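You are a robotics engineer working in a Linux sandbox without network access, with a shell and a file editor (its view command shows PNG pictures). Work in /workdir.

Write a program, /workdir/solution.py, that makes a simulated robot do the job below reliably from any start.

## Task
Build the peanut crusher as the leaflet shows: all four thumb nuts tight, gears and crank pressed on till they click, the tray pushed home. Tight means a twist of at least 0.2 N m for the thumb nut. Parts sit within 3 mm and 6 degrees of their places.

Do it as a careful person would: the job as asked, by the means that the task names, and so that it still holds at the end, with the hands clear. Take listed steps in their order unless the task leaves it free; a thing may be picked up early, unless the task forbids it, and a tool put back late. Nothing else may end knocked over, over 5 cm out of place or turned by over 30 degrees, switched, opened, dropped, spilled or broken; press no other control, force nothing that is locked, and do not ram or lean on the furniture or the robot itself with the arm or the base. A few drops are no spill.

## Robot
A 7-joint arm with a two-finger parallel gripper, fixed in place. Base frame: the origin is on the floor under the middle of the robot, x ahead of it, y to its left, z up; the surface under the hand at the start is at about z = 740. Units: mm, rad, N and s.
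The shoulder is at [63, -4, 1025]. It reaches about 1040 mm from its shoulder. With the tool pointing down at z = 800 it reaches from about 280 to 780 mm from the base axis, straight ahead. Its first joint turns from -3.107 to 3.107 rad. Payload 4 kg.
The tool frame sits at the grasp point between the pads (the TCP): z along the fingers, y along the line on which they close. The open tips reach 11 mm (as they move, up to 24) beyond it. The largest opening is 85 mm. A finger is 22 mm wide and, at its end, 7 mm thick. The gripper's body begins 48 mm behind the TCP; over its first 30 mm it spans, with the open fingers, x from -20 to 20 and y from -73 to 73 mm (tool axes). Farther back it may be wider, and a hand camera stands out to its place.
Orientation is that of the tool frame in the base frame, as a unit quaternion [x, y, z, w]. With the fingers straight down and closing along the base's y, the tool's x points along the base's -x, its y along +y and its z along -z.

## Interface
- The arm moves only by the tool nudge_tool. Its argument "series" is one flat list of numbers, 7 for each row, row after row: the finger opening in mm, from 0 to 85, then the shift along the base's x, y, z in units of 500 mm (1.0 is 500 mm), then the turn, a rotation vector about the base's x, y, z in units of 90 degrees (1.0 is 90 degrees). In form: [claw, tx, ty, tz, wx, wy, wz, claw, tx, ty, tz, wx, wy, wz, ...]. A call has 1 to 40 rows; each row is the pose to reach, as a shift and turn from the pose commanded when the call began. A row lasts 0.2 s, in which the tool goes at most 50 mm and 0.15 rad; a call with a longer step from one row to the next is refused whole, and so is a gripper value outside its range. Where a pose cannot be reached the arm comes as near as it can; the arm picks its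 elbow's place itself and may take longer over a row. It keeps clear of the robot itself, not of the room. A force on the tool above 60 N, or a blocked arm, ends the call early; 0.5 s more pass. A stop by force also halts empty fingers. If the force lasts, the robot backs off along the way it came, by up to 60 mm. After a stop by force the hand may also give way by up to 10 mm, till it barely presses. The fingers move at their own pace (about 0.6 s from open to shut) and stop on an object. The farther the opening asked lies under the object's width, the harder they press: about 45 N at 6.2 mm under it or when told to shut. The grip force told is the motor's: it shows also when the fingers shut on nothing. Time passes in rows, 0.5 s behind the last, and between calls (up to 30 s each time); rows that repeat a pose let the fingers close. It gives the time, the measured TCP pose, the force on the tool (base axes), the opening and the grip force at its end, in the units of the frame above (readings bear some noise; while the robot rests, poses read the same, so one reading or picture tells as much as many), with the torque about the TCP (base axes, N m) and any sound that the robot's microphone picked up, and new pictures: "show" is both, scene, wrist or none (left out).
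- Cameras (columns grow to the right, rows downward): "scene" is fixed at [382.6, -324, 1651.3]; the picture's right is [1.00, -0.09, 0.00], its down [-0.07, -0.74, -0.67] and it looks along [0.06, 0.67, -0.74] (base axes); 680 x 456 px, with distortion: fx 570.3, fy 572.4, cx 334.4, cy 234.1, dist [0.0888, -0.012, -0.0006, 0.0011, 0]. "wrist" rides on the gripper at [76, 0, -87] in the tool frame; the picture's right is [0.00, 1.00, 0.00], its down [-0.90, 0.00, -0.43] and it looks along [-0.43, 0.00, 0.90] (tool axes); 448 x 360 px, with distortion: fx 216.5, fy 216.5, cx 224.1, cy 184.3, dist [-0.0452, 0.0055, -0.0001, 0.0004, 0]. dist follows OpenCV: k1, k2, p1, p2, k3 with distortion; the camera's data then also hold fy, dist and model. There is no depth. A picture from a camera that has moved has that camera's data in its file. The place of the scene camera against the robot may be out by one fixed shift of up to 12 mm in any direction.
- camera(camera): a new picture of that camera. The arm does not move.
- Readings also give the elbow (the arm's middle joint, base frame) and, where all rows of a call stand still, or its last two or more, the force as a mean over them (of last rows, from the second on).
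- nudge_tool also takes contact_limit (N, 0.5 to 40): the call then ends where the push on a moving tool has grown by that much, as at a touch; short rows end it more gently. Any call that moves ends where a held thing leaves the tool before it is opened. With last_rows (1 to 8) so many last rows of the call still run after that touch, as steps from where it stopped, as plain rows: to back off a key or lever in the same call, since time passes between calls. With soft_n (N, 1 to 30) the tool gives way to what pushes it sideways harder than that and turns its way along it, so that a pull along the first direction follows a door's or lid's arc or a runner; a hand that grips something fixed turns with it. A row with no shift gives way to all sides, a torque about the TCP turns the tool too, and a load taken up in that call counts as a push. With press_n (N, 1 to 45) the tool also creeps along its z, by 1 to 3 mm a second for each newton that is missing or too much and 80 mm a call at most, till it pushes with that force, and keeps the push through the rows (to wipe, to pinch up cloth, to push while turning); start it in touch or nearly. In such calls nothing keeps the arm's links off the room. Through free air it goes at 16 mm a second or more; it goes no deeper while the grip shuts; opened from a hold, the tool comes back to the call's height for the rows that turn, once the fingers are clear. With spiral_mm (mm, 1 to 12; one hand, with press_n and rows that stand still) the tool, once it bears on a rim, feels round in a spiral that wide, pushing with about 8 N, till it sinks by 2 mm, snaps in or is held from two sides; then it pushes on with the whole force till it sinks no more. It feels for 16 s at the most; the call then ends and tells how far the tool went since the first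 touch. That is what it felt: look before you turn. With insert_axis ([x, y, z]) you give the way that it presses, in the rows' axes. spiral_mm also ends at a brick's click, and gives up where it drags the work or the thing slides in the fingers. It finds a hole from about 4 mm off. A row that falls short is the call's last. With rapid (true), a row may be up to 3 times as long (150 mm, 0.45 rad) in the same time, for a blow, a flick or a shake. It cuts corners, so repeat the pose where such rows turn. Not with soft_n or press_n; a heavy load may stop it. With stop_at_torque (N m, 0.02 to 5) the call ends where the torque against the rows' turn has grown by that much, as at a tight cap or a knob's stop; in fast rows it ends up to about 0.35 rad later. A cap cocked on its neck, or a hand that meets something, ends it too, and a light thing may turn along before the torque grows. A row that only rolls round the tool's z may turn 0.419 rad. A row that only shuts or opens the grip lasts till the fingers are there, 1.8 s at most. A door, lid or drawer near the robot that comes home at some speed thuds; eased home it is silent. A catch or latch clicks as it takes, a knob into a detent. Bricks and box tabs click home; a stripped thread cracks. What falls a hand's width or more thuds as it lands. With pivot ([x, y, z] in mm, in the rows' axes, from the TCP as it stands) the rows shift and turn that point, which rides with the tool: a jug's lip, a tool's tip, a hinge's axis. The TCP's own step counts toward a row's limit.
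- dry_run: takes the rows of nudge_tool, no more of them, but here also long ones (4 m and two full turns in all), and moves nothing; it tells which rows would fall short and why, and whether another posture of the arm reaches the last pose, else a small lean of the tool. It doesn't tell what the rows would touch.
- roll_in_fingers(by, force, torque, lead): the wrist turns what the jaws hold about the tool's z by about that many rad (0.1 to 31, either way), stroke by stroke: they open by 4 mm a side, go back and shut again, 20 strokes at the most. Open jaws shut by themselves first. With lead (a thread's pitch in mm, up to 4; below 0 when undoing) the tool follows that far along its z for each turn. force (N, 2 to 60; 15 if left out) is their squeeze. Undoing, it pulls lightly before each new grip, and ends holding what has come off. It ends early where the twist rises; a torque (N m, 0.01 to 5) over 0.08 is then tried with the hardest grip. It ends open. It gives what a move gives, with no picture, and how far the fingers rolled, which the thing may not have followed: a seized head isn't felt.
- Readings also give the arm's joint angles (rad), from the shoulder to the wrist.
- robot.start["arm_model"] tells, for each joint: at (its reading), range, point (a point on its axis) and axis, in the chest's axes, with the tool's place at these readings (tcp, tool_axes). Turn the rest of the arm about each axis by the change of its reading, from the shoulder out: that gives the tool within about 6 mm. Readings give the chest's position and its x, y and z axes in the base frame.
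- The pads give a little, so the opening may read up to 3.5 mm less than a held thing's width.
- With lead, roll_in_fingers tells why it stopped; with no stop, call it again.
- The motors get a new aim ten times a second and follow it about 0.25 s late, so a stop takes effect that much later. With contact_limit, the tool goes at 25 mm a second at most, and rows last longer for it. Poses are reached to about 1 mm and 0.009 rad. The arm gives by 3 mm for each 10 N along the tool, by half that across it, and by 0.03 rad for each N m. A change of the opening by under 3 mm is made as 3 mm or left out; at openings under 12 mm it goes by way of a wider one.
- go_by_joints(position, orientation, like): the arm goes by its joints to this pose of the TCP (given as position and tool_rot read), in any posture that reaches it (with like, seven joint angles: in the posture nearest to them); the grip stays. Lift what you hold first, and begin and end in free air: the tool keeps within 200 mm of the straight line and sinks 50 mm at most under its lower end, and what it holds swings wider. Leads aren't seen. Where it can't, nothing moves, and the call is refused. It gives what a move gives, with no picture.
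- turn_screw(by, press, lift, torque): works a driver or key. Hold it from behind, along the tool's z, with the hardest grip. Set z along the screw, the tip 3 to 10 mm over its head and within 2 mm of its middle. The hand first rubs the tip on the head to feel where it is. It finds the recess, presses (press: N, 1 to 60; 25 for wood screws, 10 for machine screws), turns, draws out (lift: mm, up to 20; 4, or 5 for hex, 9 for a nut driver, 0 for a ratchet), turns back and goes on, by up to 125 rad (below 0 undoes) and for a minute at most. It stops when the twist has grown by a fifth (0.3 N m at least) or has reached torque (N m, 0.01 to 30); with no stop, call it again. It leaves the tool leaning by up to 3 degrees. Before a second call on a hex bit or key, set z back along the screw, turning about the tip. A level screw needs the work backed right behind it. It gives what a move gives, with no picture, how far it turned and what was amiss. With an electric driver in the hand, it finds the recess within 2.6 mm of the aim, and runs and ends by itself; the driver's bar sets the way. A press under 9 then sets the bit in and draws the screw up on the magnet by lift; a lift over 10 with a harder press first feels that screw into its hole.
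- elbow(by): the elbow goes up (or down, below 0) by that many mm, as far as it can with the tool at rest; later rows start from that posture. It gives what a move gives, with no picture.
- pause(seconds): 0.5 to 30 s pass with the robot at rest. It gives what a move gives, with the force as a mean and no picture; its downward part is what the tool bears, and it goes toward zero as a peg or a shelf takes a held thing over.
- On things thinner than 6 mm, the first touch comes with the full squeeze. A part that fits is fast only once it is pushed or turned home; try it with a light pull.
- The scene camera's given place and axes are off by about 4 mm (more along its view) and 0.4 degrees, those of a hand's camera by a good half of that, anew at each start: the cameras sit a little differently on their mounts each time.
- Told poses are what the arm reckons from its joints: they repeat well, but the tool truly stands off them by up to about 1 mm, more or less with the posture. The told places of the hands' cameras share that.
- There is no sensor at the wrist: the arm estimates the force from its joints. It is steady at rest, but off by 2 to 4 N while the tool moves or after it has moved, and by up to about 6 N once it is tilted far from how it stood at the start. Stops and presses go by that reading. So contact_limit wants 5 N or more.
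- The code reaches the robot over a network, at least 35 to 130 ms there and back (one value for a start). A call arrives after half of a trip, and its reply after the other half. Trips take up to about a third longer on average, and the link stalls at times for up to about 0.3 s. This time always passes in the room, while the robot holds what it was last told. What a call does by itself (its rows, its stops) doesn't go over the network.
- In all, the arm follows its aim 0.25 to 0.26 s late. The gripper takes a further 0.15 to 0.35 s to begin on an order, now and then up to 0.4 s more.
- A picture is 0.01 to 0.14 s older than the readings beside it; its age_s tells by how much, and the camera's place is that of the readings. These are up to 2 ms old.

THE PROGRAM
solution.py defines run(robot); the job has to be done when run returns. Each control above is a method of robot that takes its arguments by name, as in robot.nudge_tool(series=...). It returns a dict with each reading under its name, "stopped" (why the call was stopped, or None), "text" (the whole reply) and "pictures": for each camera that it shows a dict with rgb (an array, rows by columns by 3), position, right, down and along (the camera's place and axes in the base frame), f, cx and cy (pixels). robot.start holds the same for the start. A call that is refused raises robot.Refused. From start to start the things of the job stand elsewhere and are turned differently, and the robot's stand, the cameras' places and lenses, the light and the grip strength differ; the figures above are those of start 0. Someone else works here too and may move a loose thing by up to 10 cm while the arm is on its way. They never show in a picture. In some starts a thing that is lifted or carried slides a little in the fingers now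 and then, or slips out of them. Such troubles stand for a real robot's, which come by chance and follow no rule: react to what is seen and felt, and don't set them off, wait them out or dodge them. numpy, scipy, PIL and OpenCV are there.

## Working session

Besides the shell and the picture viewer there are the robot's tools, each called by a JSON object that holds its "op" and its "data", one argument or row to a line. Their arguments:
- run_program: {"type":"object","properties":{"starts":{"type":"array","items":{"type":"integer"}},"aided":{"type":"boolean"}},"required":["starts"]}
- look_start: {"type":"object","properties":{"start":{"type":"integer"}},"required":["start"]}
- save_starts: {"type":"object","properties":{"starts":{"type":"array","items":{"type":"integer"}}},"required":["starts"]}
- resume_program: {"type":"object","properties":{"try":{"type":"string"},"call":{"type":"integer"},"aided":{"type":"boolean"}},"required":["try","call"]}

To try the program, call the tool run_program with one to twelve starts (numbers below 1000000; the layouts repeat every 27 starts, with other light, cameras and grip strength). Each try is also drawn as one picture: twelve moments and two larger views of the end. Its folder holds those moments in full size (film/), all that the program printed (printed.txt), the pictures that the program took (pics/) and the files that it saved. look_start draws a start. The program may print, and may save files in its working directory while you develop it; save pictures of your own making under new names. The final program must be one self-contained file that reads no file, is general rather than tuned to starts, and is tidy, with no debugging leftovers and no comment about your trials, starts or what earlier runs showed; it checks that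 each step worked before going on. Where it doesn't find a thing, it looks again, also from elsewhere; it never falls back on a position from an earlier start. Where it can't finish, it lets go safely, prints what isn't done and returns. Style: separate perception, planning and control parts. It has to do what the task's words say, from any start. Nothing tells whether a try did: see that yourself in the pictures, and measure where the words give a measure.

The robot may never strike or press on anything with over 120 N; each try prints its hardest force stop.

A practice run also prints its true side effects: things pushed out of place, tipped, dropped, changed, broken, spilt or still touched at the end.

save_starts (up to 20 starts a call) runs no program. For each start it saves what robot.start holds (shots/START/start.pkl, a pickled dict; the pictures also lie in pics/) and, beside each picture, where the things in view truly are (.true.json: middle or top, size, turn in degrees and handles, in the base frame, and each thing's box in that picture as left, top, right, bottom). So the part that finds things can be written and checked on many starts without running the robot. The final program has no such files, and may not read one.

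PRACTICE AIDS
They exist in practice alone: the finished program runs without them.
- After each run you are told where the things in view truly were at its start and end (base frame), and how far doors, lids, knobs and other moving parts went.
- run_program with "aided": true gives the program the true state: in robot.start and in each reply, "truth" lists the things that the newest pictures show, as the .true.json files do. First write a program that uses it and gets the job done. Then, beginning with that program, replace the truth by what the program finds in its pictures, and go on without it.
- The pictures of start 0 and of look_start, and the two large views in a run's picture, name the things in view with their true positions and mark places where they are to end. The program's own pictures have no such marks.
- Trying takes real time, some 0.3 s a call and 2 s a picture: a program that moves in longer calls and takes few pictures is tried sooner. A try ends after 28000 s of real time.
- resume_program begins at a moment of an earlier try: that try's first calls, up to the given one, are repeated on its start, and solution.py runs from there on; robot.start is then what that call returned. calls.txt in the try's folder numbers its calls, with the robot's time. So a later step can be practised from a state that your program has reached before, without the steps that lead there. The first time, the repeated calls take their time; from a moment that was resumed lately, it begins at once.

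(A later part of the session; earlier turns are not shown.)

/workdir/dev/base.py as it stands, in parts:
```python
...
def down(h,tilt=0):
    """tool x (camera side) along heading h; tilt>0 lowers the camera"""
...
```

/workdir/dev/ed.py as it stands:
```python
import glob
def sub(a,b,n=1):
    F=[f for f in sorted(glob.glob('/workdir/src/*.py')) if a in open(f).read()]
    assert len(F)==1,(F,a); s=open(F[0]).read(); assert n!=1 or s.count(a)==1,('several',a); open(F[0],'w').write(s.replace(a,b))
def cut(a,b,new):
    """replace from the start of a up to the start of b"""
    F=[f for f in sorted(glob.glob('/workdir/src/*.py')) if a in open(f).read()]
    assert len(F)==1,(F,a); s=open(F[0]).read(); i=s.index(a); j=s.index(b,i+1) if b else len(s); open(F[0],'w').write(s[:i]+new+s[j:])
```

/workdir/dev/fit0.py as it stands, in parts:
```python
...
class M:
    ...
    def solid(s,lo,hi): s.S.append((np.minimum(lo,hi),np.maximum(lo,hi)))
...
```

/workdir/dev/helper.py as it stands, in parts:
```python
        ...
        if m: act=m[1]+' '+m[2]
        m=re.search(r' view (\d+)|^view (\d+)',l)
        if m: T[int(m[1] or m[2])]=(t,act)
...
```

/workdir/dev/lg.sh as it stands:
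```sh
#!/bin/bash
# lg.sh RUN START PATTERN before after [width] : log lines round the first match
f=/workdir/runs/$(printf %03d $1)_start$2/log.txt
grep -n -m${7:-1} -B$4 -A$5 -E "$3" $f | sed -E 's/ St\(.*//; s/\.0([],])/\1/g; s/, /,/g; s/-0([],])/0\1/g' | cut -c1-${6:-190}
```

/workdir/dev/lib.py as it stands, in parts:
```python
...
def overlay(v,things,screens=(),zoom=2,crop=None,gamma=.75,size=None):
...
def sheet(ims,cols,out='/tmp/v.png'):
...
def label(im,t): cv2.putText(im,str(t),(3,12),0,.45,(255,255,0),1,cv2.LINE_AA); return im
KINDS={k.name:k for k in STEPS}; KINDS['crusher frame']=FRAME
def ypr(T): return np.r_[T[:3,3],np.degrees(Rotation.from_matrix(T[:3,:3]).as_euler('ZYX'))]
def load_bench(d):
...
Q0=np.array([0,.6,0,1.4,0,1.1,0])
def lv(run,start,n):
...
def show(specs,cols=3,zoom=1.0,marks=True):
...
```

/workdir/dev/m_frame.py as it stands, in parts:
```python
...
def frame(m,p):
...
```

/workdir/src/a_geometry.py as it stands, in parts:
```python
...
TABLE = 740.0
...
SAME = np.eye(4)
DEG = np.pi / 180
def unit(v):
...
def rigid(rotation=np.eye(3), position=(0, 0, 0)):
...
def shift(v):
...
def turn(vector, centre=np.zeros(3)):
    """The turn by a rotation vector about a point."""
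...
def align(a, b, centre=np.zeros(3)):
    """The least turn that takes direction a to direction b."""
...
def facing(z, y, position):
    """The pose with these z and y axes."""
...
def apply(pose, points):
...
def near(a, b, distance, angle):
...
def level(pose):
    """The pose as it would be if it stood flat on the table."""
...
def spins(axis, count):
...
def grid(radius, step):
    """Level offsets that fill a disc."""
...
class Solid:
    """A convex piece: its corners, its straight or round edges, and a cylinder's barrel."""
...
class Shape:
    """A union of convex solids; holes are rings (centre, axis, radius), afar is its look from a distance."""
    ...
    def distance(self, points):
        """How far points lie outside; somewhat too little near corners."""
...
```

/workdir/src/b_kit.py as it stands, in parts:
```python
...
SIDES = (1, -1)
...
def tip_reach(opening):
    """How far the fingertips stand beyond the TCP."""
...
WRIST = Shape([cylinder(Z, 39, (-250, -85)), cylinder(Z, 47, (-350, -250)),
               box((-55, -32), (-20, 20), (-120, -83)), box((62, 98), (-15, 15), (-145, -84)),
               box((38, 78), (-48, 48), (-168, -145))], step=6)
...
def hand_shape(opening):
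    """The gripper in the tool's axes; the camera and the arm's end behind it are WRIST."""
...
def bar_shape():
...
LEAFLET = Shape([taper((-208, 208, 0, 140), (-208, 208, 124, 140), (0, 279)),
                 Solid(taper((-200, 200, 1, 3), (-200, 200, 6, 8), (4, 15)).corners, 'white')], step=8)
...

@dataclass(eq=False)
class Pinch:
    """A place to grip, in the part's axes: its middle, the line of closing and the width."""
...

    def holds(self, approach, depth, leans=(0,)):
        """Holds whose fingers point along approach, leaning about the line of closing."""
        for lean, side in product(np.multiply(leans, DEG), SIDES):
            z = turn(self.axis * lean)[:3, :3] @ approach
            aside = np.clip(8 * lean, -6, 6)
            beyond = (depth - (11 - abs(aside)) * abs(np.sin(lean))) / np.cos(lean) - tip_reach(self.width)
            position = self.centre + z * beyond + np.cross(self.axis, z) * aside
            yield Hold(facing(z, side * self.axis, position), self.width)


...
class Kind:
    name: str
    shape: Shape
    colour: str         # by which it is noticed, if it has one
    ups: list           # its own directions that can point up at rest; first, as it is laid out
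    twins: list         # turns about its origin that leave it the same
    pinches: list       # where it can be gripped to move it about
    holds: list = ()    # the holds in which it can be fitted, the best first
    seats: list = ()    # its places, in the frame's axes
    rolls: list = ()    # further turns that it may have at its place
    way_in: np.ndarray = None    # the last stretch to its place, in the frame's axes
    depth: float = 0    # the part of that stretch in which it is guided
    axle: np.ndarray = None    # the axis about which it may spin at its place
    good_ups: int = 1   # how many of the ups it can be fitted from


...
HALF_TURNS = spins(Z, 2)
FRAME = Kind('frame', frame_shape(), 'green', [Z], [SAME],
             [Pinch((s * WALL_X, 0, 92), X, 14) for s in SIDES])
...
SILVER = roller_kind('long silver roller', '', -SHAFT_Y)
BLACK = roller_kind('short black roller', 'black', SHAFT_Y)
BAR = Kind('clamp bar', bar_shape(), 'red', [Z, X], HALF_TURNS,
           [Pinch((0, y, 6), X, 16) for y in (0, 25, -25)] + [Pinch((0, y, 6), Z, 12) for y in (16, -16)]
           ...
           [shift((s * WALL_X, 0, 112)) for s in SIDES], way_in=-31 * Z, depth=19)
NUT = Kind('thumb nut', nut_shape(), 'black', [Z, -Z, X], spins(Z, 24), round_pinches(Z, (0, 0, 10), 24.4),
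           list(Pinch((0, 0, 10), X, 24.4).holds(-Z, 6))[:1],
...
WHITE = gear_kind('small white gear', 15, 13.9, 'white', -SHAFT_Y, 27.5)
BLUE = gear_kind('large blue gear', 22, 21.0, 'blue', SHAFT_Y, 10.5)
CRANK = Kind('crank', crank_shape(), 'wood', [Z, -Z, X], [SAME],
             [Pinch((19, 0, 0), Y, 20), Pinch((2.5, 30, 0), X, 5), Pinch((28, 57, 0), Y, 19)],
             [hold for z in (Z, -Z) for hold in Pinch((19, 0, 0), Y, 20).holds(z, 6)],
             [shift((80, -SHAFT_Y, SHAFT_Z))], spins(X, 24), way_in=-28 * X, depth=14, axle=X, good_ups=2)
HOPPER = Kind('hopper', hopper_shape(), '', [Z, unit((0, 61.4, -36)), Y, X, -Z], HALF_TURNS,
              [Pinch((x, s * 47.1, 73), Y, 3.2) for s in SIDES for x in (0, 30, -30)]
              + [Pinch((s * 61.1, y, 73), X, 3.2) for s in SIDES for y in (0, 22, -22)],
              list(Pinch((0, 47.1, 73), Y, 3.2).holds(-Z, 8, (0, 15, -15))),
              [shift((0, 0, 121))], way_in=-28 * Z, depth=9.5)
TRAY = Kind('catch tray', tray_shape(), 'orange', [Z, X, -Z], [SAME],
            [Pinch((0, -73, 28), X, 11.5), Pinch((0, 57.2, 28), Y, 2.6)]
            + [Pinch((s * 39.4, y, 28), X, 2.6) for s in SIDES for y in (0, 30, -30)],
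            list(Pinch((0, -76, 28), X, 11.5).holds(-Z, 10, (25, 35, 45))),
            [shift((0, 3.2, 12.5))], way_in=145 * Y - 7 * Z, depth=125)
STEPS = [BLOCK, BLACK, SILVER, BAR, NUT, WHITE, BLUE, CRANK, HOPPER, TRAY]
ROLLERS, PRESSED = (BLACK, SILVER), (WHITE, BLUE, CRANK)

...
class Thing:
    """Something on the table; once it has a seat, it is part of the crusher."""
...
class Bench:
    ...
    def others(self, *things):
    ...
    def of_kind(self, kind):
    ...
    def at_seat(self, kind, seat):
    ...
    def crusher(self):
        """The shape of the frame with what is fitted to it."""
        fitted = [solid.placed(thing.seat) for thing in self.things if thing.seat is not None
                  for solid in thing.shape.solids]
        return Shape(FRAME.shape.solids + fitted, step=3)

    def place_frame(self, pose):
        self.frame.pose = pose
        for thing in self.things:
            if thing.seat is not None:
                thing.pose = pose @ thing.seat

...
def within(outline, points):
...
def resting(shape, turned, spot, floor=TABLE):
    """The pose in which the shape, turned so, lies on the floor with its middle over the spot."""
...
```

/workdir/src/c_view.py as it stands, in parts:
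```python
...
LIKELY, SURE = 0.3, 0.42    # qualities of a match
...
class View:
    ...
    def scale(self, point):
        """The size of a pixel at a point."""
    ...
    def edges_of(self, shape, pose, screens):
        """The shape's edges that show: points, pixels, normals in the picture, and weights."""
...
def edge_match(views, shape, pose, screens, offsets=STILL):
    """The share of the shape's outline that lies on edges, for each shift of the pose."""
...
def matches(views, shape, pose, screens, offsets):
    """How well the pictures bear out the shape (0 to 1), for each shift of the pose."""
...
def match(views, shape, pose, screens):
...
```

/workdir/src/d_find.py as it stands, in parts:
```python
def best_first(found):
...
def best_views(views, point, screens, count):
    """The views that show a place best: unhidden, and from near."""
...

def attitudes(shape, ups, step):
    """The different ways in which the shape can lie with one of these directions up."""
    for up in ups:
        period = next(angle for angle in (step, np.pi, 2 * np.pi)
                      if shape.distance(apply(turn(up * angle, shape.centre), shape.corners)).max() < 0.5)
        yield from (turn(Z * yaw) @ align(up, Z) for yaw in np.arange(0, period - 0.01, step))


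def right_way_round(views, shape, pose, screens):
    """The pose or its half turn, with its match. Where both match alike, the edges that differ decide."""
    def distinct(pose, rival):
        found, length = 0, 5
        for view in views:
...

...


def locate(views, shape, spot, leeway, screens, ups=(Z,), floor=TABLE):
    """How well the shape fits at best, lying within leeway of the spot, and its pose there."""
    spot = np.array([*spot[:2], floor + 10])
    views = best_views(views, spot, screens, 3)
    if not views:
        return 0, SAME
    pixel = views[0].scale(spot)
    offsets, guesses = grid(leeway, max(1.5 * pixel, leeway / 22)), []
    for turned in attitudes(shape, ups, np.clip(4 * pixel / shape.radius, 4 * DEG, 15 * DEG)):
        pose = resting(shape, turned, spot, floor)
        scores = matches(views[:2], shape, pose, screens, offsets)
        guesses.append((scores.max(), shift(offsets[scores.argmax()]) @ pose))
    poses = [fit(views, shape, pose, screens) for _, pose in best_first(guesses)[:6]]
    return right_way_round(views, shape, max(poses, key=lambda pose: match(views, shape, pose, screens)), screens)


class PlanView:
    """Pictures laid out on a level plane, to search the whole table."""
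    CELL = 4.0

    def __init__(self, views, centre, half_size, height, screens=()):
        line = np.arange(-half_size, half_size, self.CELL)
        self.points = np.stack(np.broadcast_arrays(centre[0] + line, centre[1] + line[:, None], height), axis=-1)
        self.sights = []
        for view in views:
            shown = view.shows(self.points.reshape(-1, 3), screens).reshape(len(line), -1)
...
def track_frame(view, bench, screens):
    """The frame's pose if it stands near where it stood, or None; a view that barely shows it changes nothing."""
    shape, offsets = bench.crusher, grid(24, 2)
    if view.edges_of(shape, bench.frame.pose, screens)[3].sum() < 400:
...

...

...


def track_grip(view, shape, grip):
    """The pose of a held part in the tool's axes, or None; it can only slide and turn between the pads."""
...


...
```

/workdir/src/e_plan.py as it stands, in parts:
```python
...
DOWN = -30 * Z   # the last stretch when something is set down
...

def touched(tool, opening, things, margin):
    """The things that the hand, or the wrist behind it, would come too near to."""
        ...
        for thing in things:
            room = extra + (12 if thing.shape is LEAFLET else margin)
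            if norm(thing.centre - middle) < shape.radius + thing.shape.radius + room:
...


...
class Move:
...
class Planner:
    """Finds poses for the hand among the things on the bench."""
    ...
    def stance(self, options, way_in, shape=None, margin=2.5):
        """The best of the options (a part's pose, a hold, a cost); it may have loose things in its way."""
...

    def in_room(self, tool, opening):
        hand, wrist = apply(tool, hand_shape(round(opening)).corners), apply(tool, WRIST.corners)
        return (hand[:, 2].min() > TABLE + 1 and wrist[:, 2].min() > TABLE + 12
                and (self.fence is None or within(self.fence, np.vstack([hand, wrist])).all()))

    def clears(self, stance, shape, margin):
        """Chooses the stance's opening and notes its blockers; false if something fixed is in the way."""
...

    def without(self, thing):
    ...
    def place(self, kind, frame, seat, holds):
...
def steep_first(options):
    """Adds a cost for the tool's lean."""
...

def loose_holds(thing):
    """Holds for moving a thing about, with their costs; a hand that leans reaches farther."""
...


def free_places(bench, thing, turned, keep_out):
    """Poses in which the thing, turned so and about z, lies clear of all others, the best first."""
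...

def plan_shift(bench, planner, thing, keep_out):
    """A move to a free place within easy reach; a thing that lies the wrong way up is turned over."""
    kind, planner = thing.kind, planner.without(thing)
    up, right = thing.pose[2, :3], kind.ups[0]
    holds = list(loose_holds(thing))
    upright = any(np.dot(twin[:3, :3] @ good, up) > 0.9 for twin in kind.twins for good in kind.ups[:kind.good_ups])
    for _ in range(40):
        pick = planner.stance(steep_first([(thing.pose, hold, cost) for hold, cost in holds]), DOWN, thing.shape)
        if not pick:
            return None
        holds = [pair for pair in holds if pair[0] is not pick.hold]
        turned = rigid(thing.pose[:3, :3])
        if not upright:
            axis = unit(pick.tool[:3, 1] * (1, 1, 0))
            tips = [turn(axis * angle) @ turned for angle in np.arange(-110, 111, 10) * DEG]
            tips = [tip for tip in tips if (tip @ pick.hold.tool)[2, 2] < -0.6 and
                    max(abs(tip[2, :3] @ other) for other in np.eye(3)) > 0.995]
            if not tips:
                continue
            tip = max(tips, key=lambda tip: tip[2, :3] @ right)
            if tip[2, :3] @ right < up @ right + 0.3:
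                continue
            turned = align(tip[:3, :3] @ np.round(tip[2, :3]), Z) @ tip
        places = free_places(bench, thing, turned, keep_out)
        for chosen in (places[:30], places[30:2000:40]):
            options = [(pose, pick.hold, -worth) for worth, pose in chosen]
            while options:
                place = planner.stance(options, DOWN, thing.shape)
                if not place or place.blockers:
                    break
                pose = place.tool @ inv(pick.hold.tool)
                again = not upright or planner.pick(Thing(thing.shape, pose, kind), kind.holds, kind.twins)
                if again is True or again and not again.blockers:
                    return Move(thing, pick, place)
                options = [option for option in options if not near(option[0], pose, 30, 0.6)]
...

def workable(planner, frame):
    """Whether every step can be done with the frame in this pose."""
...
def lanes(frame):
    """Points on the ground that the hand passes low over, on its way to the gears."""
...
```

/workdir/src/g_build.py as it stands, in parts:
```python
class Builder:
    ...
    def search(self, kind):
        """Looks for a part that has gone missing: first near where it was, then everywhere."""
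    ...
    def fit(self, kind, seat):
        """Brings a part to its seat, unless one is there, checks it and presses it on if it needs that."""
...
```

```bash
cd /workdir/dev && ./lg.sh 28 128 "view 63" 3 14 170; ./lg.sh 28 130 "view 70" 0 4 170; python3 - <<'EOF'
exec(open('lib.py').read())
show([(28,128,63),(28,130,70),(28,129,63),(28,128,73)],2,1.6)
EOF
```

```text
611- > insert
612-  #349 t1363 21r o13 d[-92.8,139.2,106.9] err[0.2,0.2,0]  p[575.6,65,905.5] F[0.1,0.2,0.3] w20.0 q[-0.2,0.7,-0.6,1.4,0.4,1.1,0.8]
613-  #350 t1364 3r o13 d[0,0,-46.2] err[-0.1,-0.3,-0.4]  p[575.3,64.5,858.9] F[-0.1,1.7,-0.6] w20.0 q[-0.2,0.8,-0.6,1.5,0.4,1,0.7]
614:   view 63
615-   < track_grip [17,0,19.7,-179.6,4.4,-179.1] (0.1s) q 0.66 slid [-1.92,-0.01,1.08] [-0.9,-4.4,0.3]
616-   < track_frame [640,179.2,740.4,-111.2,0,0] (11.4s) q 0.42 TRUE [639,176,805] yaw -112.0 err [1,3.2,0.9]
617-  < aim
618-  #352 t1378 2r o13 d[5.5,12.4,0.5] err[-0.4,-0.5,0.2]  p[580.5,76.7,859.9] F[-1.6,1.1,-1.1] w20.0 q[-0.2,0.8,-0.6,1.5,0.4,1,0.8]
619-  #353 t1380 7r o13 d[7.7,19.7,0] err[-2,-5.4,-0.4] {'contact_limit': 8} p[586.5,91.4,859.3] F[-0.5,1.5,2.1] w20.0 q[-0.2,0.8,-0.6,1.5,0.4,1,0.7] HEARD snap STOP stop
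620-  #354 t1382 4r o38 d[0,0,0] err[0,0,0.1]  p[586.5,91.4,859.4] F[-0.6,2,2.3] w37.6 q[-0.2,0.8,-0.6,1.5,0.4,1,0.7]
621-  #355 t1383 5r o38 d[-0.6,-4.5,69.9] err[-0.2,0.3,-0.1]  p[585.7,87.2,929.2] F[1.5,2.2,-1] w37.6 q[-0.2,0.7,-0.6,1.4,0.4,1.2,0.8]
622- > confirm crank@[592.8,108.5,840.7,-111.3,-0.8,0]
623-  view 64
624-  < track_frame [639,177.1,740.1,-112.2,0,0] (13.3s) q 0.52 TRUE [639,176,805] yaw -112.0 err [0,1.1,0.6]
625-  < seat_in_view [80,-18.7,101,0,0,-84] (0.3s) q 0.46 off [-1.4,1.3,1.6] [-1.7,2.2,-0.4] 
626-> fit hopper [0,0,121,0,0,0]
627- > set_aside hopper@[947.4,57.7,740.3,34.1,0,0]
628-  < plan_shift Move(hopper@[947.4,57.7,740.3,34.1,0,0]
665:   view 70
666-   < track_grip [17.8,0.2,17.3,-179.9,1.5,-179.9] (0.1s) q 0.69 slid [-0.81,0.22,-1.06] [-0.1,-1.5,0.1]
667-   < track_frame [637,190.6,739.8,-90.2,0,0] (11.1s) q 0.47 TRUE [636,189,805] yaw -91.0 err [1,1.6,0.3]
668-  < aim
669-  #381 t1414 2r o13 d[2,12.6,-1.8] err[-0.3,0,0]  p[617.5,74.4,857.6] F[0.1,0,1.5] w20.0 q[-0.2,0.8,-0.6,1.3,0.4,1.1,1.1]
```

View /tmp/v.png

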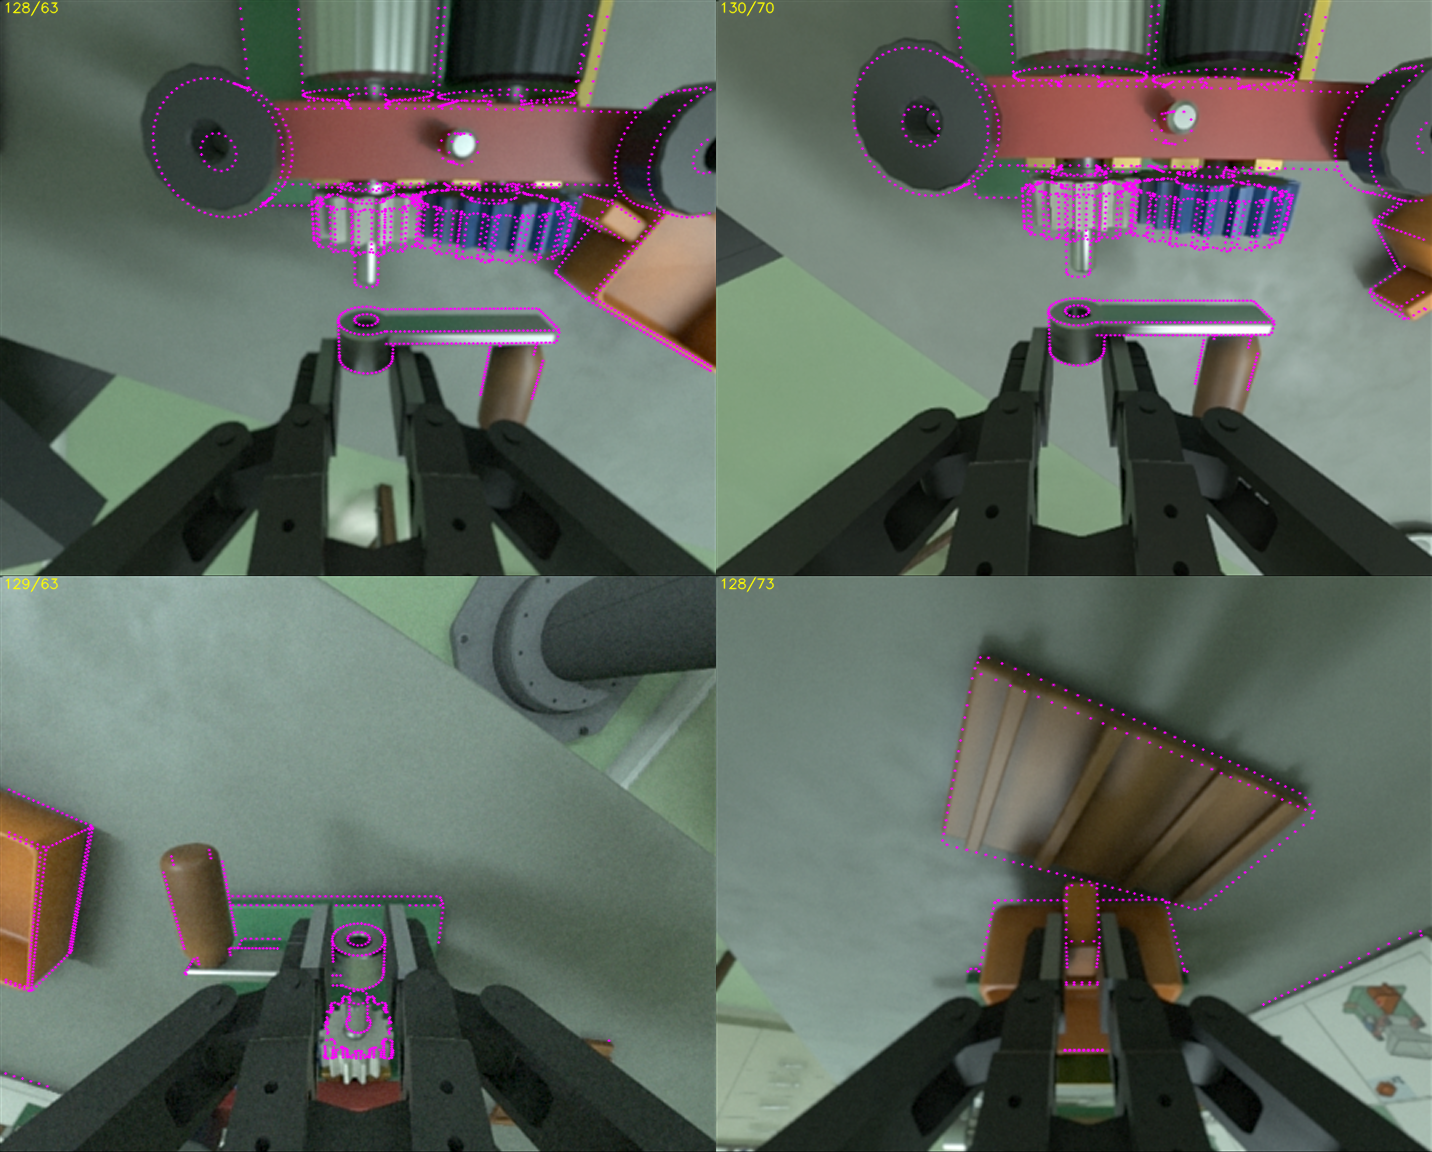

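```bash
cd /workdir/dev && python3 - <<'EOF'
from ed import *
cut('''        """The shape of the frame with what is fitted to it."""''','''    def place_frame''','''        """The shape of the frame with what is fitted to it; only what is clamped fast counts with its edges."""
        solids = list(FRAME.shape.solids)
        for part in (thing for thing in self.things if thing.seat is not None):
            placed = [solid.placed(part.seat) for solid in part.shape.afar.solids]
            solids += placed if part.kind in CLAMPED else [Solid(solid.corners) for solid in placed]
        return Shape(solids, step=3)

''')
sub('''ROLLERS, PRESSED = (BLACK, SILVER), (WHITE, BLUE, CRANK)''','''ROLLERS, CLAMPED, PRESSED = (BLACK, SILVER), STEPS[:5], (WHITE, BLUE, CRANK)''')
cut('''    shape, offsets = bench.crusher, grid(24, 2)''','''def track_grip''','''    shape, offsets, kept = bench.crusher, grid(24, 2), level(bench.frame.pose)
    length = view.edges_of(shape, kept, screens)[3].sum()
    if length < 400:
        return bench.frame.pose

    def fitted(pose, doubt=0):
        pose = fit([view], shape, pose, screens, (8, 8, 0.5, 0.002, 0.002, 0.1), reaches=(6, 5, 4, 3, 3, 2, 2, 1.5, 1.5))
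        return edge_match([view], shape, pose, screens)[0] - doubt * (not near(pose, kept, 4, 0.04)), pose

    found = [fitted(kept)]
    if found[0][0] < 0.56:
        for pose in (kept @ turn(Z * yaw * DEG) for yaw in range(-12, 13, 2)):
            offset = offsets[edge_match([view], shape, pose, screens, offsets).argmax()]
            found.append(fitted(shift(offset) @ pose, 120 / length))
    quality, pose = best_first(found)[0]
    return pose if quality > SURE - 40 / length else None


''')
EOF
cat > tf.py <<'EOF'
exec(open('lib.py').read())
import re
run=int(sys.argv[1])
for start in map(int,sys.argv[2:]):
    L=open(f'/workdir/runs/{run:03d}_start{start}/log.txt').read().split('\n')
    n=None; out=[]
    for l in L:
        m=re.search(r'view (\d+)',l)
        if m: n=int(m.group(1))
        if '< track_frame' in l: out.append(n)
    for n in out:
        v=lv(run,start,n); b=v.bench; S=[v.held] if v.held else []
        if not any(t.kind in PRESSED and t.seat is not None for t in b.things): continue
        sh=b.crusher; t0=time.time()
        a=v.edges_of(sh,b.frame.pose,S)[3].sum()
        p=track_frame(v,b,S); T=[t for t in v.truth if t['name']=='crusher frame']
        if p is None: print(start,n,'NONE',round(a)); continue
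        print(start,n,v.held.kind.name[:5] if v.held else '-',round(a),'q %.2f'%edge_match([v],sh,p,S)[0],(p-b.frame.pose)[:3,3].round(1),'err',T and (p[:2,3]-T[0]['centre'][:2]).round(1),'%.0fs'%(time.time()-t0),end=' | ')
    print()
EOF
(python3 tf.py 28 128 129 > /tmp/a.txt &  python3 tf.py 28 130 133 > /tmp/b.txt; wait); cat /tmp/a.txt /tmp/b.txt | sed 's/  */ /g'
```

```text
128 52 - 1946 q 0.72 [ 0.4 -0. 0.1] err [ 0.9 -0.5] 2s | 128 53 - 1798 q 0.73 [ 0. 0.2 -0.1] err [ 1. -0.1] 2s | 128 54 - 1804 q 0.72 [0.2 1. 0.1] err [ 0.1 -0.3] 2s | 128 58 large 1177 q 0.69 [-0.5 -0.1 -0.1] err [-0.5 -0.5] 2s | 128 59 - 1242 q 0.68 [ 0.2 0.9 -0.2] err [-0.3 0.4] 2s | 128 60 - 1236 q 0.68 [ 0.2 0.7 -0.1] err [-0.2 0.8] 2s | 128 61 - 1239 q 0.67 [ 1.2 1.5 -0.3] err [-0.1 1.1] 2s | 128 63 crank 1173 q 0.42 [ 1.4 -0.1 1.9] err [0.8 0.6] 7s | 128 64 - 1725 q 0.64 [-1. -2.2 -0.4] err [0. 1.] 8s | 128 68 hoppe 1241 q 0.65 [ 0.2 -0.3 0.2] err [0.2 0.8] 2s | 128 69 - 1054 q 0.58 [-0.5 -0.2 -0.1] err [-0.3 0.7] 2s | 128 73 catch 17 q 0.07 [0. 0. 0.] err [0.1 0.8] 2s | 128 74 - 913 q 0.59 [ 0.5 -1.1 0.3] err [ 0.7 -0.3] 2s | 
129 52 - 1937 q 0.73 [-0.1 -0. -0.2] err [-0.9 -0.6] 2s | 129 53 - 1817 q 0.70 [ 0. 0.2 -0.3] err [-0.9 -0.4] 2s | 129 54 - 1833 q 0.71 [0.3 0.9 0.1] err [-0.6 -0.6] 2s | 129 58 large 1104 q 0.71 [-0.2 0.4 -0.1] err [-0.8 -0.4] 2s | 129 59 - 1371 q 0.71 [-0.3 0.7 -0. ] err [-1. 0.] 2s | 129 60 - 1322 q 0.74 [ 0.4 0. -0.3] err [-0.7 -0.1] 2s | 129 61 - 1328 q 0.72 [1.1 2.3 0. ] err [-0.7 -0. ] 2s | 129 63 crank 377 q 0.47 [0. 0. 0.] err [-0.9 -0.2] 1s | 129 64 - 1211 q 0.60 [-1.1 -0.5 -0.1] err [0.2 0.5] 2s | 129 66 hoppe 557 q 0.51 [-1.4 -1.8 -0.1] err [-0.8 0. ] 8s | 129 67 NONE 626

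130 59 - 1958 q 0.76 [0.1 0.5 0.1] err [ 0.6 -0.9] 2s | 130 60 - 1803 q 0.74 [-0.3 0.3 -0.2] err [ 0.3 -0.5] 2s | 130 61 - 1816 q 0.74 [ 0.1 1. -0.1] err [ 0.4 -0.6] 2s | 130 63 large 1129 q 0.74 [-0.9 -0.3 -0.1] err [-0.5 -0.9] 2s | 130 64 - 1226 q 0.74 [0.2 0.6 0.3] err [-0.3 -0.3] 2s | 130 65 - 1219 q 0.73 [ 0.2 0.3 -0.4] err [-0.1 -0.1] 2s | 130 66 - 1216 q 0.75 [-0.5 0.8 0. ] err [-0.4 -0.3] 2s | 130 70 crank 1133 q 0.52 [0.8 1.7 0.4] err [0.5 1.4] 7s | 130 71 - 1455 q 0.63 [-0.8 -0.9 0.3] err [0.2 0.7] 2s | 130 75 hoppe 1179 q 0.61 [ 0.5 -0.9 0. ] err [ 0.8 -0.1] 2s | 130 76 - 1014 q 0.60 [ 0.1 -0.8 0.2] err [0.6 0.2] 2s | 130 78 catch 0 q 0.00 [0. 0. 0.] err [1.1 1.5] 2s | 130 81 catch 0 q 0.00 [0. 0. 0.] err [1.1 1.5] 2s | 130 82 - 904 q 0.66 [ 0.5 -2.4 0.5] err [ 1.6 -0.9] 2s | 
133 50 - 2127 q 0.66 [-0.6 0.5 -0. ] err [-1.9 -0.1] 2s | 133 51 - 2079 q 0.64 [-0.3 0.1 0.2] err [-2.2 -0.1] 2s | 133 52 - 2121 q 0.61 [ 1.9 0. -0.2] err [-3. -0.1] 2s | 133 54 large 1629 q 0.64 [0.6 0. 0.1] err [-2.3 -0.2] 2s | 133 55 - 1665 q 0.63 [ 0.2 0.5 -0.4] err [-1.9 0.3] 2s | 133 56 - 1580 q 0.66 [-0.1 -0.7 -0.2] err [-1.5 -0.3] 2s | 133 57 - 1587 q 0.65 [ 1.8 -0.3 -0.1] err [-1.3 -0.6] 2s | 133 71 crank 354 q 0.37 [0. 0. 0.] err [-0.8 -0.9] 1s | 133 72 - 1158 q 0.57 [-3.5 4.4 0.3] err [ 0.9 -0.5] 7s | 133 76 hoppe 1193 q 0.51 [-0.7 -0.5 -0.5] err [ 0.3 -0.6] 8s | 133 77 - 853 q 0.57 [ 0. -0.2 -0.1] err [ 0.3 -0.8] 9s | 133 81 catch 0 q 0.00 [0. 0. 0.] err [ 0.8 -1.4] 2s | 133 82 - 904 q 0.56 [-1.3 -0.6 0.4] err [-0.4 -2. ] 2s | 
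```

```bash
cd /workdir/dev && python3 - <<'EOF'
from ed import *
cut('''    def holds(self, approach, depth, leans=(0,)):''','''@dataclass(eq=False)
class Hold''','''    def holds(self, downs, depths, leans=(0,)):
        """Holds that lean about the line of closing and go at most so deep along one or two ways down."""
        downs = np.atleast_2d(downs)
        mean = downs.sum(axis=0)
        for lean, side in product(np.multiply(leans, DEG), SIDES):
            z = turn(self.axis * lean)[:3, :3] @ unit(mean - self.axis * (self.axis @ mean))
            across, aside = np.cross(self.axis, z), np.clip(8 * lean, -6, 6)
            if (downs @ z).min() > 0.48:
                beyond = ((depths - aside * downs @ across - 11 * abs(downs @ across)) / (downs @ z)).min()
                position = self.centre + z * (beyond - tip_reach(self.width)) + across * aside
                yield Hold(facing(z, side * self.axis, position), self.width)


''')
sub('''    ups: list           # its own directions that can point up at rest; first, as it is laid out''',
    '''    ups: list           # its own directions that can point up at rest, the best for fitting first''')
sub('''BAR = Kind('clamp bar', bar_shape(), 'red', [Z, X], HALF_TURNS,''','''BAR = Kind('clamp bar', bar_shape(), 'red', [Z, Y, X], HALF_TURNS,''')
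sub("""'black', [Z, -Z, X], spins(Z, 24)""","""'black', [Z, X, -Z], spins(Z, 24)""")
sub("""[Z, unit((0, 61.4, -36)), Y, X, -Z], HALF_TURNS,""","""[Z, unit((0, 61.4, 31.5)), X, -Z], HALF_TURNS,""")
sub("""for s in SIDES for y in (0, 22, -22)],""","""for s in SIDES for y in (0, 22, -22)] + [Pinch((0, 0, 7), Y, 34.4, 6)],""")
sub("""'orange', [Z, X, -Z], [SAME],""","""'orange', [Z, -Y, X, -X, -Z], [SAME],""")
cut('''def loose_holds(thing):''','''def free_places''','''def tippings(thing):
    """The turns that would lay a part a better way up; there are none if it can be fitted as it lies."""
    kind, rotation = thing.kind, thing.pose[:3, :3]
    ups = np.array([[rotation @ twin[:3, :3] @ up for twin in kind.twins] for up in kind.ups])
    rank = ups[..., 2].max(axis=1).argmax()
    better = np.unique(ups[:rank * (rank >= kind.good_ups)].reshape(-1, 3).round(4), axis=0)
    return [align(up, Z) @ rigid(rotation) for up in better if up[2] > -0.1]


def loose_picks(thing, turned):
    """Options for lifting a part so that it can be set down turned so; a hand that leans reaches farther."""
    downs = -np.array([thing.pose[2, :3], turned[2, :3]])
    lowest, tips = (thing.shape.corners @ downs.T).max(axis=0), downs[0] @ downs[1] < 0.9
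    options = []
    for pinch in thing.kind.pinches:
        slant = abs(downs @ pinch.axis).max()
        if slant < (0.1 if tips else 0.3):
            off_centre = abs((pinch.centre - thing.shape.centre) @ np.cross(pinch.axis, downs[0]))
            depths = np.minimum(pinch.depth, lowest - downs @ pinch.centre - 2)
            if pinch.depth > 4 or not tips:
                options += [(thing.pose, hold, off_centre / 40 + 4 * slant + (10 - pinch.depth) / 4)
                            for hold in pinch.holds(downs, depths, range(-50, 51, 5 if tips else 10))
                            if above_table(resting(thing.shape, turned, (0, 0)) @ hold.tool, hold.width)]
    return steep_first(options)


''')
cut('''def plan_shift(''','''def workable(''','''def plan_shift(bench, planner, thing, keep_out):
    """A move to a free place from which the part can be taken on; one that lies the wrong way up is tipped."""
    kind, planner = thing.kind, planner.without(thing)
    seat = min(kind.seats, key=lambda seat: bench.at_seat(kind, seat) is not None)
    holds = [hold for hold in kind.holds if planner.place(kind, level(bench.frame.pose), seat, [hold])] or kind.holds

    def goes_on(part):
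        options = [option for turned in tippings(part) for option in loose_picks(part, turned)]
        pick = planner.stance(options, DOWN, kind.shape) if options else planner.pick(part, holds, kind.twins)
        return pick and not pick.blockers

    def good_place(hold, turned):
        places = free_places(bench, thing, turned, keep_out)
        for chosen in (places[:30], places[30:2000:40]):
            options = [(pose, hold, -worth) for worth, pose in chosen]
            while (place := planner.stance(options, DOWN, kind.shape)) and not place.blockers:
                pose = place.tool @ inv(hold.tool)
                if goes_on(Thing(kind.shape, pose, kind)):
                    return place
                options = [option for option in options if not near(option[0], pose, 30, 0.6)]
        return None

    for turns in (tippings(thing), [rigid(thing.pose[:3, :3])]):
        options = {option[1]: (option, turned) for turned in turns for option in loose_picks(thing, turned)}
        for _ in range(12):
            pick = planner.stance([option for option, _ in options.values()], DOWN, kind.shape)
            if not pick:
                break
            if place := good_place(pick.hold, options.pop(pick.hold)[1]):
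                return Move(thing, pick, place)
    return None


''')
cut('''    def in_room(self, tool, opening):''','''    def clears''','''    def in_room(self, tool, opening):
        corners = apply(tool, np.vstack([hand_shape(round(opening)).corners, WRIST.corners]))
        return above_table(tool, opening) and (self.fence is None or within(self.fence, corners).all())

''')
sub('''def touched(tool, opening, things, margin):''','''def above_table(tool, opening):
    hand, wrist = apply(tool, hand_shape(round(opening)).corners), apply(tool, WRIST.corners)
    return hand[:, 2].min() > TABLE + 1 and wrist[:, 2].min() > TABLE + 12


def touched(tool, opening, things, margin):''')
sub('''            room = extra + (12 if thing.shape is LEAFLET else margin)''','''            room = margin + extra * (3 if thing.shape is LEAFLET else 1)''')
EOF
cat > tp.py <<'EOF'
"""tipping plans for each kind and attitude at random free places"""
exec(open('lib.py').read())
rng=np.random.default_rng(int(sys.argv[1]))
for kind in STEPS:
  for iu,up in enumerate(kind.ups):
    if iu<kind.good_ups: continue
    res=[]
    for rep in range(3):
        b=load_bench(int(rng.choice([4,5,6,7,8,9,16,17,20,21]))); t=b.of_kind(kind)[0]
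        pl=free_places(b,t,align(up,Z),np.zeros((0,3))); t.pose=turn(Z*rng.uniform(-.2,.2),pl[0][1][:3,3]*0)@SAME; t.pose=pl[rng.integers(len(pl))][1]
        s=''; t0=time.time()
        for k in range(6):
            if not tippings(t): break
            m=plan_shift(b,Planner(b.things,b.fence,Q0),t,lanes(b.frame.pose))
            if not m: s+='NONE'; break
            if m.blockers: s+='B'; b.things=b.others(*m.blockers); continue
            s+='%d>%d '%(np.degrees(np.arccos(-m.pick.tool[2,2])),np.degrees(np.arccos(-m.place.tool[2,2])))
            t.pose=m.place.tool@inv(m.place.hold.tool)
        res.append(s+'(%.0fs)'%(time.time()-t0))
    print(kind.name,up.round(1),res,flush=True)
EOF
(python3 tp.py 1 > /tmp/a.txt 2>&1 &  python3 tp.py 2 > /tmp/b.txt 2>&1; wait); cat /tmp/a.txt /tmp/b.txt
```

```text
bearing block [0. 1. 0.] ['0>0 29>60 (0s)', '0>0 29>59 (0s)', '0>0 0>0 29>60 (1s)']
bearing block [1. 0. 0.] ['29>60 (0s)', '44>45 30>59 (2s)', '29>60 30>59 (0s)']
bearing block [-0. -0. -1.] ['45>45 29>60 (1s)', '29>60 29>60 (0s)', '29>59 29>59 (0s)']
clamp bar [0. 1. 0.] ['29>59 (0s)', '29>60 (0s)', '29>60 (0s)']
clamp bar [1. 0. 0.] ['29>59 29>60 (1s)', '29>59 29>60 (1s)', '29>60 29>60 (1s)']
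thumb nut [1. 0. 0.] ['29>60 (0s)', '29>60 (0s)', '0>0 29>60 (0s)']
thumb nut [-0. -0. -1.] ['30>59 29>59 (1s)', '30>59 30>59 (1s)', '29>60 30>59 (1s)']
small white gear [1. 0. 0.] ['29>60 (0s)', '29>60 (0s)', '29>60 (0s)']
large blue gear [1. 0. 0.] ['29>60 (0s)', '0>0 29>60 (0s)', '29>60 (0s)']
crank [1. 0. 0.] ['29>60 (0s)', '29>60 (0s)', '29>60 (0s)']
hopper [0.  0.9 0.5] ['6>56 (0s)', '6>56 (0s)', '6>56 (0s)']
hopper [1. 0. 0.] ['9>9 29>60 (1s)', '9>9 29>60 (1s)', '29>59 (0s)']
hopper [-0. -0. -1.] ['0>0 0>0 0>0 0>0 0>0 0>0 (16s)', '39>50 29>60 (2s)', '0>0 0>0 0>0 0>0 0>0 0>0 (17s)']
catch tray [-0. -1. -0.] ['29>60 (0s)', '29>60 (1s)', '29>60 (0s)']
catch tray [1. 0. 0.] ['NONE(0s)', 'NONE(0s)', '39>50 (0s)']
catch tray [-1. -0. -0.] ['NONE(0s)', '39>50 (0s)', 'B39>50 (0s)']
catch tray [-0. -0. -1.] ['29>59 29>60 (1s)', '29>59 29>60 (1s)', '0>0 29>59 29>60 (2s)']
bearing block [0. 1. 0.] ['29>60 (0s)', '29>59 (0s)', '0>0 29>60 (0s)']
bearing block [1. 0. 0.] ['29>60 29>59 (0s)', '29>60 (0s)', '34>55 29>60 (0s)']
bearing block [-0. -0. -1.] ['29>59 29>60 (1s)', '29>59 29>60 (0s)', 'B34>55 30>59 (2s)']
clamp bar [0. 1. 0.] ['29>60 (0s)', '0>0 29>60 (0s)', '29>60 (0s)']
clamp bar [1. 0. 0.] ['B29>60 29>59 (1s)', '29>60 29>60 (1s)', '29>59 29>60 (1s)']
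thumb nut [1. 0. 0.] ['29>60 (0s)', 'B29>60 (0s)', '0>0 34>55 (1s)']
thumb nut [-0. -0. -1.] ['35>55 29>60 (2s)', '29>60 30>59 (1s)', '29>60 30>59 (1s)']
small white gear [1. 0. 0.] ['B29>60 (1s)', '29>60 (0s)', '29>60 (0s)']
large blue gear [1. 0. 0.] ['29>60 (0s)', '29>60 (0s)', '34>55 (0s)']
crank [1. 0. 0.] ['29>60 (0s)', '29>60 (0s)', '29>59 (0s)']
hopper [0.  0.9 0.5] ['0>0 0>0 0>0 0>0 0>0 0>0 (7s)', '0>0 0>0 0>0 0>0 0>0 0>0 (26s)', '6>56 (0s)']
hopper [1. 0. 0.] ['9>9 29>60 (1s)', '29>60 (0s)', '9>9 29>60 (1s)']
hopper [-0. -0. -1.] ['0>0 29>60 30>59 (3s)', '0>0 0>0 0>0 0>0 0>0 0>0 (28s)', '35>55 29>59 (1s)']
catch tray [-0. -1. -0.] ['29>60 (0s)', '29>60 (1s)', '29>60 (0s)']
catch tray [1. 0. 0.] ['NONE(1s)', 'NONE(0s)', 'NONE(0s)']
catch tray [-1. -0. -0.] ['39>50 (0s)', '39>50 (0s)', '39>50 (0s)']
catch tray [-0. -0. -1.] ['0>0 29>60 30>59 (2s)', '29>59 29>60 (1s)', '0>0 29>60 30>59 (3s)']
```

```bash
cd /workdir/dev && python3 - <<'EOF'
from ed import *
cut('''    options = []
    for pinch in thing.kind.pinches:''','''def free_places''','''    options, unfinished = [], bool(tippings(Thing(thing.shape, turned, thing.kind)))
    for pinch in thing.kind.pinches:
        slant = abs(downs @ pinch.axis).max()
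        if slant < 0.1 and pinch.depth > 4 if tips else slant < 0.3:
            off_centre = abs((pinch.centre - thing.shape.centre) @ np.cross(pinch.axis, downs[0]))
            cost = off_centre / 40 + 4 * slant + (10 - pinch.depth) / 4 + 3 * unfinished
            depths = np.minimum(pinch.depth, lowest - downs @ pinch.centre - 2)
            options += [(thing.pose, hold, cost + 2 * np.arccos(np.clip(downs @ hold.tool[:3, 2], -1, 1)).max())
                        for hold in pinch.holds(downs, depths, range(-50, 51, 5 if tips else 10))
                        if above_table(resting(thing.shape, turned, (0, 0)) @ hold.tool, hold.width)]
    return options


''')
sub('''[Pinch((0, -73, 28), X, 11.5), Pinch((0, 57.2, 28), Y, 2.6)]''','''[Pinch((0, -73, 28), X, 11.5), Pinch((0, -73, 23), Z, 24), Pinch((0, 57.2, 28), Y, 2.6)]''')
cut('''def attitudes(shape, ups, step):''','''def right_way_round''','''def attitudes(shape, up, step):
    """The different ways in which the shape can lie with this direction up."""
    period = next(angle for angle in (step, np.pi, 2 * np.pi)
                  if shape.distance(apply(turn(up * angle, shape.centre), shape.corners)).max() < 0.5)
    return [turn(Z * yaw) @ align(up, Z) for yaw in np.arange(0, period - 0.01, step)]


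''')
cut('''def locate(views, shape, spot, leeway''','''class PlanView''','''def locate(views, shape, spot, leeway, screens, ups=(Z,), floor=TABLE):
    """How well the shape fits at best, lying within leeway of the spot, and its pose there."""
    spot = np.array([*spot[:2], floor + 10])
    views = best_views(views, spot, screens, 3)
    if not views:
        return 0, SAME
    pixel = views[0].scale(spot)
    offsets = grid(leeway, max(1.5 * pixel, leeway / 22))

    def lying(up):
        guesses = []
        for turned in attitudes(shape, up, np.clip(4 * pixel / shape.radius, 4 * DEG, 15 * DEG)):
            pose = resting(shape, turned, spot, floor)
            scores = matches(views[:2], shape, pose, screens, offsets)
            guesses.append((scores.max(), shift(offsets[scores.argmax()]) @ pose))
        poses = [fit(views, shape, pose, screens) for _, pose in best_first(guesses)[:6]]
        return right_way_round(views, shape, max(poses, key=lambda pose: match(views, shape, pose, screens)), screens)

    def evidence(found):
        return (found[0] - LIKELY) * sum(view.edges_of(shape, found[1], screens)[3].sum() for view in views)

    return max(map(lying, ups), key=lambda found: evidence(found) if found[0] > LIKELY else found[0] - 1)


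''')
EOF
python3 tp.py 1 2>&1 | cut -c1-150 > /tmp/a.txt & cd /workdir/dev; ./lg.sh 28 132 "catch tray" 0 0 120 12 | tail -12; ./lg.sh 28 133 "view 58" 0 3 200; wait; cat /tmp/a.txt
```

```text
--
685: < take Move(catch tray@[835.6,69.4,740.3,-43.5,0,0.1]
--
690:> search catch tray
--
699: < find_parts [catch tray@[800.3,64.1,780.3,115.7,0,-180]] (3.6s) 
--
707:> fit catch tray [0,5.2,13,0,0,0]
708: > set_aside catch tray@[800.2,63.6,781,115.5,0,180]
--
710: ! set_aside Impasse can't get hold of a catch tray
711:! fit Impasse can't get hold of a catch tray
542:    view 58
543-    < sight [400.5,-639.2,750,-80.7,0,0] (0.7s) q 0.46 moved [-0.4,-0.8,0] 
544-    < plan_shift Move(crank@[400.5,-639.2,750,-80.7,0,0]
545-   < approach Move(crank@[400.5,-639.2,750,-80.7,0,0]
bearing block [0. 1. 0.] ['0>0 29>60 (0s)', '0>0 45>45 (1s)', '0>0 0>0 34>55 (1s)']
bearing block [1. 0. 0.] ['44>45 (0s)', '44>45 34>54 (1s)', '29>60 30>59 (0s)']
bearing block [-0. -0. -1.] ['45>45 39>50 (1s)', '34>55 44>45 (0s)', '45>45 29>60 (1s)']
clamp bar [0. 1. 0.] ['45>45 (0s)', '29>60 (0s)', '29>60 (0s)']
clamp bar [1. 0. 0.] ['29>59 29>60 (1s)', '29>59 44>45 (1s)', '34>55 29>59 (1s)']
thumb nut [1. 0. 0.] ['29>60 (0s)', '44>45 (0s)', '0>0 34>55 (0s)']
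thumb nut [-0. -0. -1.] ['44>45 35>54 (0s)', '45>44 30>59 (1s)', '44>45 30>59 (0s)']
small white gear [1. 0. 0.] ['34>55 (0s)', '29>60 (0s)', '44>45 (0s)']
large blue gear [1. 0. 0.] ['29>60 (0s)', '0>0 29>60 (0s)', '29>60 (0s)']
crank [1. 0. 0.] ['44>45 (0s)', '39>50 (0s)', '39>50 (0s)']
hopper [0.  0.9 0.5] ['31>31 (0s)', '6>56 (0s)', '16>46 (0s)']
hopper [1. 0. 0.] ['9>9 44>45 (1s)', '9>9 44>45 (1s)', '45>45 (0s)']
hopper [-0. -0. -1.] ['0>0 0>0 0>0 0>0 0>0 0>0 (17s)', '39>50 44>45 (2s)', '0>0 0>0 0>0 0>0 0>0 0>0 (17s)']
catch tray [-0. -1. -0.] ['39>50 (0s)', '44>45 (0s)', '44>45 (0s)']
catch tray [1. 0. 0.] ['44>45 29>60 (0s)', '9>9 44>45 29>60 (1s)', '39>50 (0s)']
catch tray [-1. -0. -0.] ['29>60 29>59 (0s)', '44>45 (0s)', 'B44>45 (0s)']
catch tray [-0. -0. -1.] ['29>59 44>45 (1s)', '39>50 34>55 (1s)', '0>0 29>59 44>45 (2s)']
```

```bash
cd /workdir/dev && python3 - <<'EOF'
exec(open('lib.py').read())
v=lv(28,133,58); b=v.bench; t=b.of_kind(CRANK)[0]; S=b.others(t)
ims=[]
for dx in (-3,0,2,3,4,5,6):
    p=fit([v],t.shape,t.pose@shift(X*dx),S); print(dx,ypr(p),round(match([v],t.shape,p,S),2))
ims=[overlay(v,[Thing(t.shape,t.pose@shift(X*dx))],size=500) for dx in (0,3)]
for n in (59,60,61,62):
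    w=lv(28,133,n); print(n,[ (x['centre'],x.get('yaw')) for x in w.truth if x['name']=='crank'], ypr(w.pose))
print(t.centre,ypr(v.pose))
sheet(ims,2)
w=[lv(28,132,n) for n in range(0,90) if os.path.exists(f'/workdir/runs/028_start132/v{n:03d}.pkl')][-4:]
b=w[-1].bench
print([x.tag for x in w],[(x['centre'],x.get('yaw')) for x in w[-1].truth if x['name']=='catch tray'])
for vs in (w[:2],w[2:]):
    for up in TRAY.ups:
        q,p=locate(vs,TRAY.shape,(800,64),30,b.things,[up]); print(up,round(q,2),ypr(p))
    q,p=locate(vs,TRAY.shape,(800,64),30,b.things,TRAY.ups); print('ALL',round(q,2),ypr(p))
EOF
```

```text
-3 [ 400.23 -636.19  749.96  -80.11    0.01   -0.  ] 0.4
0 [ 400.49 -639.14  749.98  -79.71    0.01    0.  ] 0.49
2 [ 401.12 -640.61  749.97  -80.61    0.01   -0.  ] 0.41
3 [ 401.08 -641.84  749.98  -79.92    0.01    0.  ] 0.34
4 [ 401.35 -643.08  749.98  -79.47    0.01    0.  ] 0.31
5 [ 401.74 -643.69  749.98  -80.14    0.01    0.  ] 0.31
6 [ 401.91 -644.81  749.99  -79.87    0.01    0.  ] 0.3
59 [] [ 516.46 -526.49 1028.63  -59.94  -14.71  154.1 ]
60 [] [ 273.78 -659.32 1027.97  120.35   15.04  154.84]
61 [] [ 493.89 -621.24  935.68  -90.9   -12.76  161.95]
62 [] [ 367.86 -687.55  934.31  151.08   12.83  162.32]
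[ 432.93 -659.54  749.99] [ 409.34 -699.93  935.11 -169.21    0.06  164.28]
['132/73', '132/74', '132/75', '132/76'] [([790.0, 57.0, 760.0], -64.0)]
[0. 0. 1.] 0.73 [800.69  62.63 739.84 -64.34   0.    -0.02]
[-0. -1. -0.] 0.3 [812.75  52.33 799.13  24.48   0.01 -90.04]
[1. 0. 0.] 0.31 [798.25  47.72 780.95 127.7  -89.99 164.23]
[-1. -0. -0.] 0.31 [ 798.24   47.68  780.93  -16.22   89.98 -128.12]
[-0. -0. -1.] 0.72 [ 801.71   64.77  780.1   115.64    0.   -180.  ]
ALL 0.73 [800.69  62.63 739.84 -64.34   0.    -0.02]
[0. 0. 1.] 0.71 [800.82  62.2  740.54 -64.45  -0.01   0.01]
[-0. -1. -0.] 0.36 [ 800.91   78.5   798.83 -156.48    0.02  -90.1 ]
[1. 0. 0.] 0.37 [782.3   71.09 781.13 -40.04 -89.99 155.79]
[-1. -0. -0.] 0.35 [778.19  75.94 781.06 -63.39  89.95   0.95]
[-0. -0. -1.] 0.76 [799.61  63.35 780.52 115.56  -0.04 179.97]
ALL 0.71 [800.82  62.2  740.54 -64.45  -0.01   0.01]
```

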